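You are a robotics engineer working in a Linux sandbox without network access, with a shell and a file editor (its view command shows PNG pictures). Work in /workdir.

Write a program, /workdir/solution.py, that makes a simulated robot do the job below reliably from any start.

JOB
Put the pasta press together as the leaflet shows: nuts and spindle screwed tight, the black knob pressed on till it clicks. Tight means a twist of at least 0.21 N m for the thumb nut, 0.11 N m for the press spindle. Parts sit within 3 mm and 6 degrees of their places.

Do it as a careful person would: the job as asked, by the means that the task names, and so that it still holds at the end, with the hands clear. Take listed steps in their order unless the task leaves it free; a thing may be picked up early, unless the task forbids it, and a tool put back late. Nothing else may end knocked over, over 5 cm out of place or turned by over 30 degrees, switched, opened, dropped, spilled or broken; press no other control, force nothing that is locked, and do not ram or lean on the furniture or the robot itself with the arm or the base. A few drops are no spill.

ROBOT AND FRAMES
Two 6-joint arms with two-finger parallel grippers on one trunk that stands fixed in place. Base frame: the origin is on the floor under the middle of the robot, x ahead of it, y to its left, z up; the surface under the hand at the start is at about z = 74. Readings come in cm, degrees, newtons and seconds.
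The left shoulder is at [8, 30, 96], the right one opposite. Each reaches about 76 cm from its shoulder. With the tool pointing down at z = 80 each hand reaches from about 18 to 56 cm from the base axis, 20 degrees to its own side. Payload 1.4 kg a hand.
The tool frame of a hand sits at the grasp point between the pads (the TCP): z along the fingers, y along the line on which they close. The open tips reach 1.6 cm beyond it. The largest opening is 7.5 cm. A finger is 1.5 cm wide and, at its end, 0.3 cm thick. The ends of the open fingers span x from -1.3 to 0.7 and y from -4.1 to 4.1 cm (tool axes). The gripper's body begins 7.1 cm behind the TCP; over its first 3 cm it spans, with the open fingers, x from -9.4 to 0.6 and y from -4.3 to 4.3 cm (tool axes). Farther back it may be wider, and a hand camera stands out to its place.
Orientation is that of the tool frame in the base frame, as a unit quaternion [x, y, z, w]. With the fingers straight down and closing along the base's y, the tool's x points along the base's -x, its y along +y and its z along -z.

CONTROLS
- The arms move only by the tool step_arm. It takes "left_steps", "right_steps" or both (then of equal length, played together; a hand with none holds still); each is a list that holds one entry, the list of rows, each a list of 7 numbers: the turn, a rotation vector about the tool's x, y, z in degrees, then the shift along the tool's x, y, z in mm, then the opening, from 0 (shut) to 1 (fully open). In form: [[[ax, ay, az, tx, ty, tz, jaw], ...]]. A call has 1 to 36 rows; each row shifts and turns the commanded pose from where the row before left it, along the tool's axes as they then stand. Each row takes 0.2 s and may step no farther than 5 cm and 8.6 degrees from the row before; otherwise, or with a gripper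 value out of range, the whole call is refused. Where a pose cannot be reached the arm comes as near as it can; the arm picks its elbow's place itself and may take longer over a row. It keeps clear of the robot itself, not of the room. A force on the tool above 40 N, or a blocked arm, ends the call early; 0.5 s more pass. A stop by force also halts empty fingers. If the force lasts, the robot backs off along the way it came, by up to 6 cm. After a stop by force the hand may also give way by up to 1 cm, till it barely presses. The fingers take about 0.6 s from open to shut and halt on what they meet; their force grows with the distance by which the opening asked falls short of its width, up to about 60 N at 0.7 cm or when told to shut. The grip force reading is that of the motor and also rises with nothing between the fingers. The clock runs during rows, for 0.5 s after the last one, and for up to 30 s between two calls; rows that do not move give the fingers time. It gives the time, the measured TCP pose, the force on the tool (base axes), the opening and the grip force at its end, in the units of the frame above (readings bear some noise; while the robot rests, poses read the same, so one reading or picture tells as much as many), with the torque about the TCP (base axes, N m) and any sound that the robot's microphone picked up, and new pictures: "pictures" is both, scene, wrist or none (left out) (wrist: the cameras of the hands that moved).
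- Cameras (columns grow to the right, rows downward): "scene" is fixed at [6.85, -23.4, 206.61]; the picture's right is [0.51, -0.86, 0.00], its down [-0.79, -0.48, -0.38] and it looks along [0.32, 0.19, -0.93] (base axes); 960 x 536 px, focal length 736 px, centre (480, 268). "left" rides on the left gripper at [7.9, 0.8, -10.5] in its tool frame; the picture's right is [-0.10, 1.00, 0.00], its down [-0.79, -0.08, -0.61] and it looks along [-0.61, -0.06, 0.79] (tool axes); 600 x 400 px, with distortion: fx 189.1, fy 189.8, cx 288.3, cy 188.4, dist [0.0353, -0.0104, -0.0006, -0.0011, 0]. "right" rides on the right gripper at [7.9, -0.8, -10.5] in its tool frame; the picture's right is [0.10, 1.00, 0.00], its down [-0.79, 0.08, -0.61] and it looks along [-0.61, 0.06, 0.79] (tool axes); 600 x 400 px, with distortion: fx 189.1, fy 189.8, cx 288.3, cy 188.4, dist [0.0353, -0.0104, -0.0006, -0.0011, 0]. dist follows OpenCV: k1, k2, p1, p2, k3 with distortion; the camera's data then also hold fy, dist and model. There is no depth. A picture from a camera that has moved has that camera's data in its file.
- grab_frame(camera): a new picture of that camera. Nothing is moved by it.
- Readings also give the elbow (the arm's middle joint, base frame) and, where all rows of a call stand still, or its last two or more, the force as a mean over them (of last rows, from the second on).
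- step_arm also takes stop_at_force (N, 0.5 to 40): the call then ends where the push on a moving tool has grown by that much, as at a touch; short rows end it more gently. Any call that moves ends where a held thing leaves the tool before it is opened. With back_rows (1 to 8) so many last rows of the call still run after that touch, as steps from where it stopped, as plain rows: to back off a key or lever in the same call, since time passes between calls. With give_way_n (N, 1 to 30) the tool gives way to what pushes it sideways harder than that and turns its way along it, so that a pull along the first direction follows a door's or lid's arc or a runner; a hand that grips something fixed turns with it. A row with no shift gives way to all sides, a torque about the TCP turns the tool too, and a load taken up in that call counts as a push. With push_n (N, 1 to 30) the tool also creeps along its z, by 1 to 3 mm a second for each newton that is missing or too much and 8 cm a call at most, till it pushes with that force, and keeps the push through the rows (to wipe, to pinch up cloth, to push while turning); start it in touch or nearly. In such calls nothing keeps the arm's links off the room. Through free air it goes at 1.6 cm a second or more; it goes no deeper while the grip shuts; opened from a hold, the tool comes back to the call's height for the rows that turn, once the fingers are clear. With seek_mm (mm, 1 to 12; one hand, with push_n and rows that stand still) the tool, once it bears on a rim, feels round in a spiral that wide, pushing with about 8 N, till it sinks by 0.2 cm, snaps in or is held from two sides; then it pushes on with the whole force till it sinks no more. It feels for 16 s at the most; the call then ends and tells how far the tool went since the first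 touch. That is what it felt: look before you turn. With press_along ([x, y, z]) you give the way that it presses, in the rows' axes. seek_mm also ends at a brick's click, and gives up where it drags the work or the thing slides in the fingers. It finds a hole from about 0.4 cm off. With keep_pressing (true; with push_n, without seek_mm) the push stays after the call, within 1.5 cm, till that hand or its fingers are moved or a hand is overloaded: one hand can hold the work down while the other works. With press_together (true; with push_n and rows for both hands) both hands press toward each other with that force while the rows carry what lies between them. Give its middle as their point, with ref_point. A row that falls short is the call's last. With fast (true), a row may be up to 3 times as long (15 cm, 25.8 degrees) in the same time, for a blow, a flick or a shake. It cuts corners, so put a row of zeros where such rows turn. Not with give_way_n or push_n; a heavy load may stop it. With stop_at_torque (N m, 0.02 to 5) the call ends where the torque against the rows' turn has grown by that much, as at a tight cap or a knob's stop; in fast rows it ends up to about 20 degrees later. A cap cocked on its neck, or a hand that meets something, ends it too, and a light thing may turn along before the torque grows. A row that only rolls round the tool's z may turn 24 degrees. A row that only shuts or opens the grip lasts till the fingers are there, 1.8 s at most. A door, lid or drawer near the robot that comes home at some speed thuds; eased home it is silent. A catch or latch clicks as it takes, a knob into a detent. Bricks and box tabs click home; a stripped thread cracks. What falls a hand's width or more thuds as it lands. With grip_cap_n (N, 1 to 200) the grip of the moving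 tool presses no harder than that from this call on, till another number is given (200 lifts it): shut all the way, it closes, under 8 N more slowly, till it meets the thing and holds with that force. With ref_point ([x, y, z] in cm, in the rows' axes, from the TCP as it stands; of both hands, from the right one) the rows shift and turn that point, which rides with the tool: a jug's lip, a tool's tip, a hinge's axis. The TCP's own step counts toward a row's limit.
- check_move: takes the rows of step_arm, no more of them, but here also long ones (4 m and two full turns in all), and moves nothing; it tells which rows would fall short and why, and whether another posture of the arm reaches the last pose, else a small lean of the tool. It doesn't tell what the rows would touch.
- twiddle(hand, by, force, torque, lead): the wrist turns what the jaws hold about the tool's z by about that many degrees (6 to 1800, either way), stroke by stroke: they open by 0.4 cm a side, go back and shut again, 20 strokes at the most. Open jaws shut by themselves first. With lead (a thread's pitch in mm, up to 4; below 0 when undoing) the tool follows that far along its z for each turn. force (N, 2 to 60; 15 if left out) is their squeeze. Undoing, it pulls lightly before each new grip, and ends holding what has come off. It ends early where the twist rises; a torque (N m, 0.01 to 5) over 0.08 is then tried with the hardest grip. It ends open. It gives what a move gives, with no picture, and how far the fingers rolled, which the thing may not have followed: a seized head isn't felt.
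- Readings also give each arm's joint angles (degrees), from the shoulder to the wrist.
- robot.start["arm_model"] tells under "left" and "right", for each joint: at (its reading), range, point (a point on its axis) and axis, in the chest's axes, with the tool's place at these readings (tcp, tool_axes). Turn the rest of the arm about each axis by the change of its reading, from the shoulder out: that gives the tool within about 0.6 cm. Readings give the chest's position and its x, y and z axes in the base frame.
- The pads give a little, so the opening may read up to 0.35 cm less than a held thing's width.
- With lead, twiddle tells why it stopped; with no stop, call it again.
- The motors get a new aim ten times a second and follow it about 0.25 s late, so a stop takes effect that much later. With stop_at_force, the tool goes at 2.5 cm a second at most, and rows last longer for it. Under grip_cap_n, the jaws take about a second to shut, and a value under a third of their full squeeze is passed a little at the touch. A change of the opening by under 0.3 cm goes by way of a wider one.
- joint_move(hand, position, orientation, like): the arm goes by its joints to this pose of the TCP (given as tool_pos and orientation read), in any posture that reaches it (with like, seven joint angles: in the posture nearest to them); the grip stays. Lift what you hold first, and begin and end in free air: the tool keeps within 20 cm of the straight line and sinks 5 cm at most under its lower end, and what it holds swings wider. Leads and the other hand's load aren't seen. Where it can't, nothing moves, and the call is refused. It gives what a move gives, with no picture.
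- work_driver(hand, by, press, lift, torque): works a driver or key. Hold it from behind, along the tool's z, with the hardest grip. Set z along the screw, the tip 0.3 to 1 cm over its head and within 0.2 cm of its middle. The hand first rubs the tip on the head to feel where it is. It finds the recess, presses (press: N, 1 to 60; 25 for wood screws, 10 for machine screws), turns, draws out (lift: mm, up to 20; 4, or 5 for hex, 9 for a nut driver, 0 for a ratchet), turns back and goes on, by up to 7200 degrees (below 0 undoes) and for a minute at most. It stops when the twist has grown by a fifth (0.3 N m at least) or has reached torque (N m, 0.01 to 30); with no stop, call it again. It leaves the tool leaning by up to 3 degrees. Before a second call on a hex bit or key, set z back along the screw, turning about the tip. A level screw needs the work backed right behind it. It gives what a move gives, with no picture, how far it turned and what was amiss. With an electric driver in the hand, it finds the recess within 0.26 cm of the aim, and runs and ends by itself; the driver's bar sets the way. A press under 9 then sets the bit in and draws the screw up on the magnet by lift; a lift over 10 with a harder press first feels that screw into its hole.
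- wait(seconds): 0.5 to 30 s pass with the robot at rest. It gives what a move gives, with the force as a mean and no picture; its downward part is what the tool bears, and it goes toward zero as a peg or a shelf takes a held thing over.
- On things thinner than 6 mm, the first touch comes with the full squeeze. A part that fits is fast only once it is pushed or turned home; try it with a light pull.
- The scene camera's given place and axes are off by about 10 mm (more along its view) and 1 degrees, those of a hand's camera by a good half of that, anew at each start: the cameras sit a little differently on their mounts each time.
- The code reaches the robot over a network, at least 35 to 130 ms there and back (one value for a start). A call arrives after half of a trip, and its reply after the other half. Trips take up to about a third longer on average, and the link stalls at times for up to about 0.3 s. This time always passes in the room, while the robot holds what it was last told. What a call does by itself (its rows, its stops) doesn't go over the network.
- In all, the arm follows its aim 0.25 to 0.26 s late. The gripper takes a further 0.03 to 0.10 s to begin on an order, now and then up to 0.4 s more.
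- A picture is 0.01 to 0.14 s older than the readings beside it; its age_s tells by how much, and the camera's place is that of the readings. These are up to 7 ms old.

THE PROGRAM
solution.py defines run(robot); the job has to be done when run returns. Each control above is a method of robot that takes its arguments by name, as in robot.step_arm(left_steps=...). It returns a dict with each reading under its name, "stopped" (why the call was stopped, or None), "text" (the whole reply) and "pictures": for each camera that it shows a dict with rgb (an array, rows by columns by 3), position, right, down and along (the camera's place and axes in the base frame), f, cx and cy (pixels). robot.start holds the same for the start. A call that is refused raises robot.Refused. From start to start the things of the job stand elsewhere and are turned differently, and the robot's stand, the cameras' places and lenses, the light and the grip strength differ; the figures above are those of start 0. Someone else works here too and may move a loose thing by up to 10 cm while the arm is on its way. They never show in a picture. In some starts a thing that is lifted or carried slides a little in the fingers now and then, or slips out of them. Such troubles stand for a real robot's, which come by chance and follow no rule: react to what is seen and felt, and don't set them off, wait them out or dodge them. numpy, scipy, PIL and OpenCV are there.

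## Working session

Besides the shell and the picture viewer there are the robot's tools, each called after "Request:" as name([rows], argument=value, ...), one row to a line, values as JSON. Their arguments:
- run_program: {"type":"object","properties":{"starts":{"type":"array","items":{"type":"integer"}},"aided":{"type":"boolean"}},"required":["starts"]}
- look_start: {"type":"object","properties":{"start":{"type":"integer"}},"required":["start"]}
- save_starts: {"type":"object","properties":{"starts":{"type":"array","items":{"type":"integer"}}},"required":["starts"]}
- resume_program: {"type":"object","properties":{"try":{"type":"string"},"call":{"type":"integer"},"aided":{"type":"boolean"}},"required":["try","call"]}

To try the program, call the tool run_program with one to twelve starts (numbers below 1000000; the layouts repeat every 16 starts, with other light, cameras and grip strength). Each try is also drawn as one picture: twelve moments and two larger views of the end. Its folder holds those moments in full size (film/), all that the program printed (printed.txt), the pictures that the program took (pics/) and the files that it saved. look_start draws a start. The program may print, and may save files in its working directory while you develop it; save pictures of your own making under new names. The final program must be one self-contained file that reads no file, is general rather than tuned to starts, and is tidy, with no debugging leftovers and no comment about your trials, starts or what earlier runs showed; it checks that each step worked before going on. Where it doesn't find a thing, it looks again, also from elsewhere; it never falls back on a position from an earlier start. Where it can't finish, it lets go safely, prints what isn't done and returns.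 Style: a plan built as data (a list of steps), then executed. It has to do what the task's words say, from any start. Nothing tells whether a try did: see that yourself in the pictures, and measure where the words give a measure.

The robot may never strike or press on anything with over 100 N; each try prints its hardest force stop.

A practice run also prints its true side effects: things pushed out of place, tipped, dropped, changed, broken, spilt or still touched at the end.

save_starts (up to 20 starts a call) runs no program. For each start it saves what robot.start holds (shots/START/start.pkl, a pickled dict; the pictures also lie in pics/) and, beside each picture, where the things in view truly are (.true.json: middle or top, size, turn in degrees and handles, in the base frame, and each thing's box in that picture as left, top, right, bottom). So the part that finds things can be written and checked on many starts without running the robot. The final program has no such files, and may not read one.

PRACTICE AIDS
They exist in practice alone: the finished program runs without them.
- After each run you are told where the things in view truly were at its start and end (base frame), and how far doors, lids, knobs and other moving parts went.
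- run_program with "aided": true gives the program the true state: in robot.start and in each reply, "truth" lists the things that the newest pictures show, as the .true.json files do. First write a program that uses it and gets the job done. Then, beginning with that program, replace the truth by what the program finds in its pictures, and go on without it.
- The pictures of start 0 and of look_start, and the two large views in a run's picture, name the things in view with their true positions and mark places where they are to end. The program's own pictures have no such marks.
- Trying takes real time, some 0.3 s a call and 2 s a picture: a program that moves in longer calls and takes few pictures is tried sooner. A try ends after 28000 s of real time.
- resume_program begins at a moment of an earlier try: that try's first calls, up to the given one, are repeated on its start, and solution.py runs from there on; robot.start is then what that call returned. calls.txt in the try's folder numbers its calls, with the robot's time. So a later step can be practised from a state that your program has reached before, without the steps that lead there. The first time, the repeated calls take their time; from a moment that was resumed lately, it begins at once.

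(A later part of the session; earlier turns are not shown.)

Request:
run_program(starts=[0,3,5,7], aided=true)

```text
start 0: the program ran to its end; ended at 105 s after 56 calls; force stops 0; side effects: none; picture: runs/004_start0/film.png
truly, at the start (base frame, cm): pasta die middle [46.3, 8.3, 75.0], turned -73.0 degrees; press barrel middle [49.3, 30.2, 78.2], turned -82.0 degrees; press piston middle [48.1, 21.6, 76.1], turned -118.0 degrees; press yoke middle [35.6, -16.2, 75.1], turned -106.0 degrees; hand wheel middle [62.2, -25.4, 75.1], turned -97.0 degrees; thumb nut middle [59.5, -0.5, 74.8], turned -76.0 degrees; thumb nut middle [51.2, -18.8, 74.8], turned -97.0 degrees; press spindle middle [48.5, -38.0, 80.3], turned -90.0 degrees; spindle knob middle [51.8, 15.3, 75.0], turned -99.0 degrees; leaflet middle [74.7, 5.3, 87.3], turned -95.0 degrees
truly, at the end (base frame, cm): pasta die middle [46.3, 8.3, 75.0], turned -73.0 degrees; press barrel middle [49.3, 30.2, 78.2], turned -82.0 degrees; press piston middle [48.1, 21.6, 76.1], turned -118.0 degrees; press yoke middle [35.6, -16.2, 75.1], turned -106.0 degrees; hand wheel middle [62.2, -25.4, 75.1], turned -97.0 degrees; thumb nut middle [59.5, -0.5, 74.8], turned -76.0 degrees; thumb nut middle [51.2, -18.8, 74.8], turned -97.0 degrees; press spindle middle [48.5, -38.0, 80.3], turned -90.0 degrees; spindle knob middle [51.8, 15.3, 75.0], turned -99.0 degrees; leaflet middle [74.7, 5.3, 87.3], turned -95.0 degrees
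6. 23. 92. 50. 90.  0.]
right (41, -13, 91) 0 30 [-0.67 -0.37 -0.31] [-0.2  0.2 -1.1] [1.2, 1.2, 0.2] [ 26.  10. 112.  28.  90.   0.]
right (41, -13, 91) 0 45 [-0.69 -0.43 -0.35] [-0.2  0.2 -1.1] [1.3, 0.9, 1.0] [ 26.   1. 129.   5.  90.   0.]
right (41, -13, 91) 35 30 [-0.77 -0.43 -0.11] [ 0.  -0.9 -1.3] [-0.6, -0.5, 0.8] [ 22.  13. 107.  35.  72. -35.]
right (41, -13, 91) -35 30 [-0.72 -0.49 -0.09] [ 0.2 -0.7 -0.6] [-0.4, -0.8, 0.3] [ 30.  13. 107.  35. 108.  35.]
right (41, -5, 91) -35 35 [-0.69 -0.57  0.01] [ 0.5 -0.3 -1.1] [-0.3, -0.4, 0.3] [ 41.  19. 101.  31. 112.  35.]
right (42, -5, 86) -35 35 [-0.56 -0.19  0.36] [ 0.7 -0.9 -0.5] [0.9, -0.9, 0.6] [ 40.  25. 106.  21. 112.  34.]
right (42, -5, 83) -35 25 [-0.47 -0.4   0.24] [ 0.4 -1.2 -0.6] [-1.5, -1.5, 0.5] [ 37.  33.  98.  29. 105.  35.]
right (42, -5, 86) -35 35 [-0.49 -0.52 -0.48] [-0.2  0.3 -1. ] [1.5, 0.9, -0.7] [ 40.  25. 106.  21. 112.  34.]
right (41, -13, 91) 0 30 [-0.43 -0.34 -0.23] [ 0.1 -1.  -1.1] [1.0, 1.1, 0.6] [ 26.  10. 112.  28.  90.   0.]
right (40, -17, 100) 0 30 [-0.83 -0.41 -0.73] [-0.4  0.  -0.6] [0.5, 0.7, -0.6] [ 21.   2. 100.  48.  90.  -0.]
right (30, -32, 100) 0 0 [-1.12 -0.09 -0.27] [-0.  -0.5 -0.7] [-0.7, 0.0, -1.1] [-5.  3. 97. 80. 90. -0.]
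right (48.5, -38.0, 93) 0 25 [-1.28 -0.28  0.01] [ 0.1 -0.3 -0.5] [-0.8, 1.1, 0.9] [-11.  23.  90.  43.  90.   0.]
right (48.5, -38.0, 89) 0 25 [-0.85 -0.37  0.41] [ 0.  -0.9 -0.5] [0.0, -0.9, 1.0] [-11.  25.  96.  34.  90.   0.]
right (48.5, -38.0, 89) -40 25 [-1.05 -0.61  0.06] [ 0.3 -0.9 -0.6] [-2.1, -0.3, -0.2] [ -8.  27.  91.  42. 107.  40.]
right (51.5, -38.0, 89) 0 0 [-1.2  -0.49 -0.04] [-0.2 -0.1 -1. ] [-3.6, 1.1, -1.7] [-10.  67.  22.  91.  90.  -0.]
right (48.5, -38.0, 89) 0 25 [-0.98 -0.43 -0.38] [ 0.4  0.  -0.7] [3.7, -0.3, -0.8] [-11.  25.  96.  34.  90.   0.]
right (48.5, -38.0, 84) 0 25 [-0.73 -0.46  0.57] [ 0.  -1.1 -0.6] [-0.3, 0.1, 1.2] [-11.  29. 102.  24.  90.   0.]
right (48.5, -38.0, 93) 0 25 [-1.07 -0.43 -0.68] [ 0.3  0.  -0.7] [0.6, 0.9, -1.8] [-11.  23.  90.  43.  90.   0.]
right (62.2, -25.4, 90) 0 30 [-0.74 -0.81  0.64] [ 0.3 -1.3 -1.2] [-2.0, -0.5, -0.2] [ 5. 53. 49. 48. 90.  0.]
right (62.2, -25.4, 82) 0 25 [-0.97 -0.84  0.46] [ 0.2 -0.4 -1.1] [-0.5, -0.4, 0.3] [ 5. 61. 49. 44. 90. -0.]
right (62.2, -25.4, 79) 0 20 [-0.54 -0.8   0.67] [ 0.2 -1.4 -0.8] [-2.3, -0.3, 0.1] [ 5. 72. 34. 54. 90. -0.]
right (62.2, -25.4, 90) 0 30 [-0.95 -0.78 -0.85] [ 0.1  0.5 -0.8] [2.6, -0.2, -0.4] [ 5. 53. 49. 48. 90.  0.]

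start 3: the program ran to its end; ended at 98 s after 56 calls; force stops 0; side effects: none; picture: runs/004_start3/film.png
truly, at the start (base frame, cm): pasta die middle [44.1, 11.9, 75.0], turned -81.0 degrees; press barrel middle [62.6, 23.3, 78.2], turned -127.0 degrees; press piston middle [35.8, 13.3, 76.1], turned -86.0 degrees; press yoke middle [41.7, -23.8, 75.1], turned -119.0 degrees; hand wheel middle [53.6, -27.6, 75.1], turned -81.0 degrees; thumb nut middle [58.2, 10.8, 74.8], turned -76.0 degrees; thumb nut middle [50.3, -18.9, 74.8], turned -97.0 degrees; press spindle middle [48.5, -38.0, 80.3], turned -90.0 degrees; spindle knob middle [45.4, 19.6, 75.0], turned -88.0 degrees; leaflet middle [75.6, -14.9, 87.3], turned -100.0 degrees
truly, at the end (base frame, cm): pasta die middle [44.1, 11.9, 75.0], turned -81.0 degrees; press barrel middle [62.6, 23.3, 78.2], turned -127.0 degrees; press piston middle [35.8, 13.3, 76.1], turned -86.0 degrees; press yoke middle [41.7, -23.8, 75.1], turned -119.0 degrees; hand wheel middle [53.6, -27.6, 75.1], turned -81.0 degrees; thumb nut middle [58.2, 10.8, 74.8], turned -76.0 degrees; thumb nut middle [50.3, -18.9, 74.8], turned -97.0 degrees; press spindle middle [48.5, -38.0, 80.3], turned -90.0 degrees; spindle knob middle [45.4, 19.6, 75.0], turned -88.0 degrees; leaflet middle [75.6, -14.9, 87.3], turned -100.0 degrees
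 92. 50. 90.  0.]
right (41, -13, 91) 0 30 [-0.95 -0.61 -0.11] [-0.2  0.3 -1.4] [1.2, 1.9, 0.2] [ 26.  10. 112.  28.  90.   0.]
right (41, -13, 91) 0 45 [-1.05 -0.64 -0.17] [-0.   0.5 -1.4] [1.1, 0.2, -0.3] [ 26.   1. 129.   5.  90.   0.]
right (41, -13, 91) 35 30 [-1.27 -0.78  0.  ] [ 0.2 -0.6 -1.6] [-1.8, -0.2, 0.4] [ 22.  13. 107.  35.  72. -35.]
right (41, -13, 91) -35 30 [-1.12 -0.87  0.09] [ 0.3 -0.4 -1.1] [-0.8, -0.3, -1.3] [ 30.  13. 107.  35. 108.  35.]
right (41, -5, 91) -35 35 [-1.09 -0.97 -0.03] [ 0.3  0.5 -1.4] [-1.9, -0.5, -0.9] [ 41.  19. 101.  31. 112.  35.]
right (42, -5, 86) -35 35 [-0.68 -0.58  0.6 ] [ 0.8 -0.5 -1.1] [-0.5, 0.6, 0.6] [ 40.  25. 106.  21. 112.  34.]
right (42, -5, 83) -35 25 [-0.65 -0.69  0.33] [ 0.3 -0.8 -1.1] [-1.2, -1.8, -0.2] [ 37.  33.  98.  29. 105.  35.]
right (42, -5, 86) -35 35 [-0.6  -0.91 -0.37] [-0.2  0.4 -1.5] [1.2, 0.6, -0.3] [ 40.  25. 106.  21. 112.  34.]
right (41, -13, 91) 0 30 [-0.97 -0.81 -0.47] [-0.2  0.3 -1.5] [0.1, 0.4, -0.8] [ 26.  10. 112.  28.  90.   0.]
right (40, -17, 100) 0 30 [-1.08 -0.67 -0.59] [-0.3  0.7 -1.3] [-0.3, 0.6, -1.7] [ 21.   2. 100.  48.  90.  -0.]
right (30, -32, 100) 0 0 [-1.42 -0.29 -0.29] [ 0.3 -0.5 -1.7] [-1.2, 0.7, -0.5] [-5.  3. 97. 80. 90. -0.]
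right (48.5, -38.0, 93) 0 25 [-1.93 -0.7  -0.01] [-0.2  0.4 -0.8] [-1.1, -0.1, -0.4] [-11.  23.  90.  43.  90.   0.]
right (48.5, -38.0, 89) 0 25 [-1.45 -0.85  0.55] [-0.4 -0.4 -0.9] [0.3, 0.2, 1.5] [-11.  25.  96.  34.  90.   0.]
right (48.5, -38.0, 89) -40 25 [-1.65 -0.94  0.19] [ 0.4 -0.7 -0.9] [-2.1, -1.0, -0.9] [ -8.  27.  91.  42. 107.  40.]
right (51.5, -38.0, 89) 0 0 [-1.49 -0.93  0.61] [-0.3 -0.9 -1.6] [-0.7, -0.6, 0.1] [-10.  67.  22.  91.  90.  -0.]
right (48.5, -38.0, 89) 0 25 [-1.27 -0.77 -0.27] [-0.1  0.4 -1.1] [1.7, -0.6, -0.6] [-11.  25.  96.  34.  90.   0.]
right (48.5, -38.0, 84) 0 25 [-1.17 -0.87  0.86] [-0.2 -0.6 -1.3] [-0.7, 1.2, 1.0] [-11.  29. 102.  24.  90.   0.]
right (48.5, -38.0, 93) 0 25 [-1.53 -0.92 -0.63] [ 0.   0.7 -1.3] [-0.6, -0.1, -1.3] [-11.  23.  90.  43.  90.   0.]
right (53.6, -27.6, 90) 0 30 [-1.53 -1.2   0.08] [ 0.1 -0.4 -1.1] [-1.0, -1.1, 0.0] [ 3. 29. 88. 32. 90.  0.]
right (53.6, -27.6, 82) 0 25 [-1.34 -1.24  0.31] [ 0.1 -0.7 -1.2] [-0.3, -0.5, 0.8] [ 3. 39. 90. 26. 90.  0.]
right (53.6, -27.6, 79) 0 20 [-1.4  -1.19  0.23] [ 0.2 -0.6 -1.2] [-2.2, 0.1, 0.4] [ 3. 46. 84. 30. 90.  0.]
right (53.6, -27.6, 90) 0 30 [-1.41 -1.21 -0.62] [-0.1  0.6 -1.2] [1.8, 0.2, -0.2] [ 3. 29. 88. 32. 90.  0.]

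start 5: the program ran to its end; ended at 99 s after 56 calls; force stops 0; side effects: none; picture: runs/004_start5/film.png
truly, at the start (base frame, cm): pasta die middle [45.5, 8.4, 75.0], turned -99.0 degrees; press barrel middle [58.1, 26.1, 78.2], turned -92.0 degrees; press piston middle [48.3, 19.0, 76.1], turned -100.0 degrees; press yoke middle [37.1, -16.2, 75.1], turned -87.0 degrees; hand wheel middle [58.1, -29.9, 75.1], turned -92.0 degrees; thumb nut middle [53.9, 10.8, 74.8], turned -85.0 degrees; thumb nut middle [47.0, -20.7, 74.8], turned -72.0 degrees; press spindle middle [48.5, -38.0, 80.3], turned -90.0 degrees; spindle knob middle [59.6, 17.7, 75.0], turned -94.0 degrees; leaflet middle [76.9, -10.2, 87.3], turned -85.0 degrees
truly, at the end (base frame, cm): pasta die middle [45.5, 8.4, 75.0], turned -99.0 degrees; press barrel middle [58.1, 26.1, 78.2], turned -92.0 degrees; press piston middle [48.3, 19.0, 76.1], turned -100.0 degrees; press yoke middle [37.1, -16.2, 75.1], turned -87.0 degrees; hand wheel middle [58.1, -29.9, 75.1], turned -92.0 degrees; thumb nut middle [53.9, 10.8, 74.8], turned -85.0 degrees; thumb nut middle [47.0, -20.7, 74.8], turned -72.0 degrees; press spindle middle [48.5, -38.0, 80.3], turned -90.0 degrees; spindle knob middle [59.6, 17.7, 75.0], turned -94.0 degrees; leaflet middle [76.9, -10.2, 87.3], turned -85.0 degrees
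26. 23. 92. 50. 90.  0.]
right (41, -13, 91) 0 30 [-0.65 -0.4  -0.28] [-0.1  0.3 -0.9] [1.6, 0.0, 0.2] [ 26.  10. 112.  28.  90.   0.]
right (41, -13, 91) 0 45 [-0.72 -0.42 -0.32] [ 0.1  0.2 -0.9] [2.1, 0.8, -0.1] [ 26.   1. 129.   5.  90.   0.]
right (41, -13, 91) 35 30 [-0.83 -0.5  -0.16] [ 0.  -0.7 -1.1] [-1.5, -0.7, 0.2] [ 22.  13. 107.  35.  72. -35.]
right (41, -13, 91) -35 30 [-0.78 -0.49 -0.16] [ 0.2 -0.6 -0.3] [-1.0, -1.6, -1.0] [ 30.  13. 107.  35. 108.  35.]
right (41, -5, 91) -35 35 [-0.91 -0.64 -0.11] [ 0.1  0.2 -1. ] [-1.4, -1.1, 0.2] [ 41.  19. 101.  31. 112.  35.]
right (42, -5, 86) -35 35 [-0.58 -0.11  0.4 ] [ 0.9 -0.9 -0.6] [0.6, 0.2, 0.7] [ 40.  25. 106.  21. 112.  34.]
right (42, -5, 83) -35 25 [-0.56 -0.38  0.12] [ 0.4 -1.  -0.6] [-1.6, -0.9, -0.8] [ 37.  33.  98.  29. 105.  35.]
right (42, -5, 86) -35 35 [-0.55 -0.45 -0.53] [ 0.2  0.2 -0.8] [1.3, 0.6, -1.1] [ 40.  25. 106.  21. 112.  34.]
right (41, -13, 91) 0 30 [-0.66 -0.34 -0.49] [-0.1 -0.3 -1.1] [-0.2, 0.0, -1.8] [ 26.  10. 112.  28.  90.   0.]
right (40, -17, 100) 0 30 [-0.85 -0.41 -0.77] [-0.2  0.2 -0.7] [-0.7, 0.1, -1.0] [ 21.   2. 100.  48.  90.  -0.]
right (30, -32, 100) 0 0 [-1.05 -0.12 -0.34] [ 0.1 -0.7 -0.9] [0.0, 0.8, -0.3] [-5.  3. 97. 80. 90. -0.]
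right (48.5, -38.0, 93) 0 25 [-1.08 -0.38  0.01] [-0.2 -0.5 -0.4] [0.0, 1.2, 0.0] [-11.  23.  90.  43.  90.   0.]
right (48.5, -38.0, 89) 0 25 [-0.91 -0.51  0.35] [-0.3 -1.  -0.6] [0.1, 0.6, 0.1] [-11.  25.  96.  34.  90.   0.]
right (48.5, -38.0, 89) -40 25 [-1.05 -0.56 -0.03] [ 0.4 -0.7 -0.7] [-2.2, 0.2, -1.1] [ -8.  27.  91.  42. 107.  40.]
right (51.5, -38.0, 89) 0 0 [-0.95 -0.53  0.24] [-0.2 -0.8 -0.8] [-2.8, 0.5, -0.4] [-10.  67.  22.  91.  90.  -0.]
right (48.5, -38.0, 89) 0 25 [-0.96 -0.41 -0.49] [ 0.   0.2 -0.5] [2.0, 0.3, 0.8] [-11.  25.  96.  34.  90.   0.]
right (48.5, -38.0, 84) 0 25 [-0.71 -0.51  0.41] [-0.2 -0.9 -0.6] [0.1, -0.4, 1.3] [-11.  29. 102.  24.  90.   0.]
right (48.5, -38.0, 93) 0 25 [-1.11 -0.44 -0.82] [ 0.2  0.3 -0.6] [-1.1, -0.3, -1.0] [-11.  23.  90.  43.  90.   0.]
right (58.1, -29.9, 90) 0 30 [-0.94 -0.71  0.3 ] [ 0.2 -1.  -1. ] [0.2, -0.6, 0.6] [ 0. 40. 71. 39. 90.  0.]
right (58.1, -29.9, 82) 0 25 [-0.77 -0.72  0.37] [ 0.  -1.  -0.8] [-0.4, -0.3, 0.3] [ 0. 49. 73. 33. 90. -0.]
right (58.1, -29.9, 79) 0 20 [-0.84 -0.73  0.15] [ 0.  -1.  -0.8] [-1.8, -0.3, 0.5] [ 0. 56. 65. 39. 90. -0.]
right (58.1, -29.9, 90) 0 30 [-0.79 -0.71 -0.55] [ 0.1 -0.2 -0.8] [0.9, -0.4, -1.4] [ 0. 40. 71. 39. 90.  0.]

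start 7: the program ran to its end; ended at 102 s after 55 calls; force stops 0; side effects: none; picture: runs/004_start7/film.png
truly, at the start (base frame, cm): pasta die middle [34.6, -1.2, 75.0], turned -113.0 degrees; press barrel middle [54.8, 25.9, 78.2], turned -54.0 degrees; press piston middle [41.1, 13.3, 76.1], turned -75.0 degrees; press yoke middle [39.9, -18.8, 75.1], turned -69.0 degrees; hand wheel middle [64.2, -26.5, 75.1], turned -101.0 degrees; thumb nut middle [51.3, 11.3, 74.8], turned -114.0 degrees; thumb nut middle [51.1, -22.6, 74.8], turned -54.0 degrees; press spindle middle [48.5, -38.0, 80.3], turned -90.0 degrees; spindle knob middle [56.6, 14.6, 75.0], turned -86.0 degrees; leaflet middle [76.0, 5.7, 87.3], turned -73.0 degrees
truly, at the end (base frame, cm): pasta die middle [34.6, -1.2, 75.0], turned -113.0 degrees; press barrel middle [54.8, 25.9, 78.2], turned -54.0 degrees; press piston middle [41.1, 13.3, 76.1], turned -75.0 degrees; press yoke middle [39.9, -18.8, 75.1], turned -69.0 degrees; hand wheel middle [64.2, -26.5, 75.1], turned -101.0 degrees; thumb nut middle [51.3, 11.3, 74.8], turned -114.0 degrees; thumb nut middle [51.1, -22.6, 74.8], turned -54.0 degrees; press spindle middle [48.5, -38.0, 80.3], turned -90.0 degrees; spindle knob middle [56.6, 14.6, 75.0], turned -86.0 degrees; leaflet middle [76.0, 5.7, 87.3], turned -73.0 degrees
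]
right (41, -13, 91) 0 15 [-0.83 -0.61  0.52] [-0.  -1.3 -1.4] [0.1, 0.7, 0.0] [26. 23. 92. 50. 90.  0.]
right (41, -13, 91) 0 30 [-0.97 -0.61 -0.3 ] [-0.5  0.5 -1.3] [2.1, 0.4, -0.3] [ 26.  10. 112.  28.  90.   0.]
right (41, -13, 91) 0 45 [-0.94 -0.64 -0.35] [-0.5  0.5 -1.3] [1.3, 1.1, -0.8] [ 26.   1. 129.   5.  90.   0.]
right (41, -13, 91) 35 30 [-0.98 -0.64 -0.06] [-0.1 -0.7 -1.4] [-1.8, -0.8, 0.2] [ 22.  13. 107.  35.  72. -35.]
right (41, -13, 91) -35 30 [-1.02 -0.69 -0.13] [ 0.4 -0.3 -0.8] [-1.2, -0.4, 0.1] [ 30.  13. 107.  35. 108.  35.]
right (41, -5, 91) -35 35 [-0.98 -0.75 -0.03] [ 0.3  0.2 -1. ] [-1.1, -1.0, -0.4] [ 41.  19. 101.  31. 112.  35.]
right (42, -5, 86) -35 35 [-0.86 -0.13  0.54] [ 0.7 -0.6 -0.8] [-0.1, -0.9, 0.1] [ 40.  25. 106.  21. 112.  34.]
right (42, -5, 83) -35 25 [-0.83 -0.48  0.36] [ 0.2 -1.  -0.9] [-0.9, -1.8, 0.0] [ 37.  33.  98.  29. 105.  35.]
right (42, -5, 86) -35 35 [-0.86 -0.55 -0.46] [-0.2  0.4 -1.2] [0.9, 0.4, 0.1] [ 40.  25. 106.  21. 112.  34.]
right (41, -13, 91) 0 30 [-0.99 -0.42 -0.39] [-0.5 -0.4 -1.2] [0.1, 0.9, 0.3] [ 26.  10. 112.  28.  90.   0.]
right (40, -17, 100) 0 30 [-1.1  -0.21 -0.75] [-0.5  0.5 -0.9] [0.2, 0.5, -0.8] [ 21.   2. 100.  48.  90.  -0.]
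right (30, -32, 100) 0 0 [-1.38 -0.25 -0.13] [ 0.1 -0.6 -1.1] [-0.6, 0.5, -0.6] [-5.  3. 97. 80. 90. -0.]
right (48.5, -38.0, 93) 0 25 [-1.73 -0.51  0.22] [-0.1 -0.1 -0.8] [-1.1, 0.7, -0.7] [-11.  23.  90.  43.  90.   0.]
right (48.5, -38.0, 89) 0 25 [-1.15 -0.65  0.7 ] [-0.2 -0.9 -0.8] [0.3, 0.6, 0.0] [-11.  25.  96.  34.  90.   0.]
right (48.5, -38.0, 89) -40 25 [-1.46 -0.77  0.17] [ 0.1 -0.7 -0.9] [-2.4, -0.6, 0.0] [ -8.  27.  91.  42. 107.  40.]
right (51.5, -38.0, 89) 0 0 [-1.1  -0.75  0.29] [-0.7 -1.4 -1.2] [-4.4, 1.1, -0.4] [-10.  67.  22.  91.  90.  -0.]
right (48.5, -38.0, 89) 0 25 [-1.13 -0.61 -0.39] [ 0.2  0.1 -0.8] [2.4, 0.5, 0.4] [-11.  25.  96.  34.  90.   0.]
right (48.5, -38.0, 84) 0 25 [-0.96 -0.68  0.36] [ 0. -1. -1.] [0.4, 0.0, 0.8] [-11.  29. 102.  24.  90.   0.]
right (48.5, -38.0, 93) 0 25 [-1.45 -0.6  -0.68] [ 0.3  0.4 -0.9] [0.2, 0.2, -0.9] [-11.  23.  90.  43.  90.   0.]
right (64.2, -26.5, 90) 0 30 [-1.2  -1.31 -0.08] [-0.2 -0.3 -1.4] [-5.2, -0.2, -1.4] [ 3. 62. 31. 57. 90.  0.]
right (64.2, -26.5, 82) 0 25 [-1.2  -1.05  0.79] [-0.2 -0.8 -1.2] [-3.6, -0.9, -0.1] [ 3. 71. 31. 53. 90.  0.]
far right (64.2, -26.5, 79) 0 20
right (64.2, -26.5, 90) 0 30 [-1.34 -1.11 -0.55] [-0.1  0.5 -1.1] [0.8, 0.3, 0.2] [ 3. 62. 31. 57. 90.  0.]
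```

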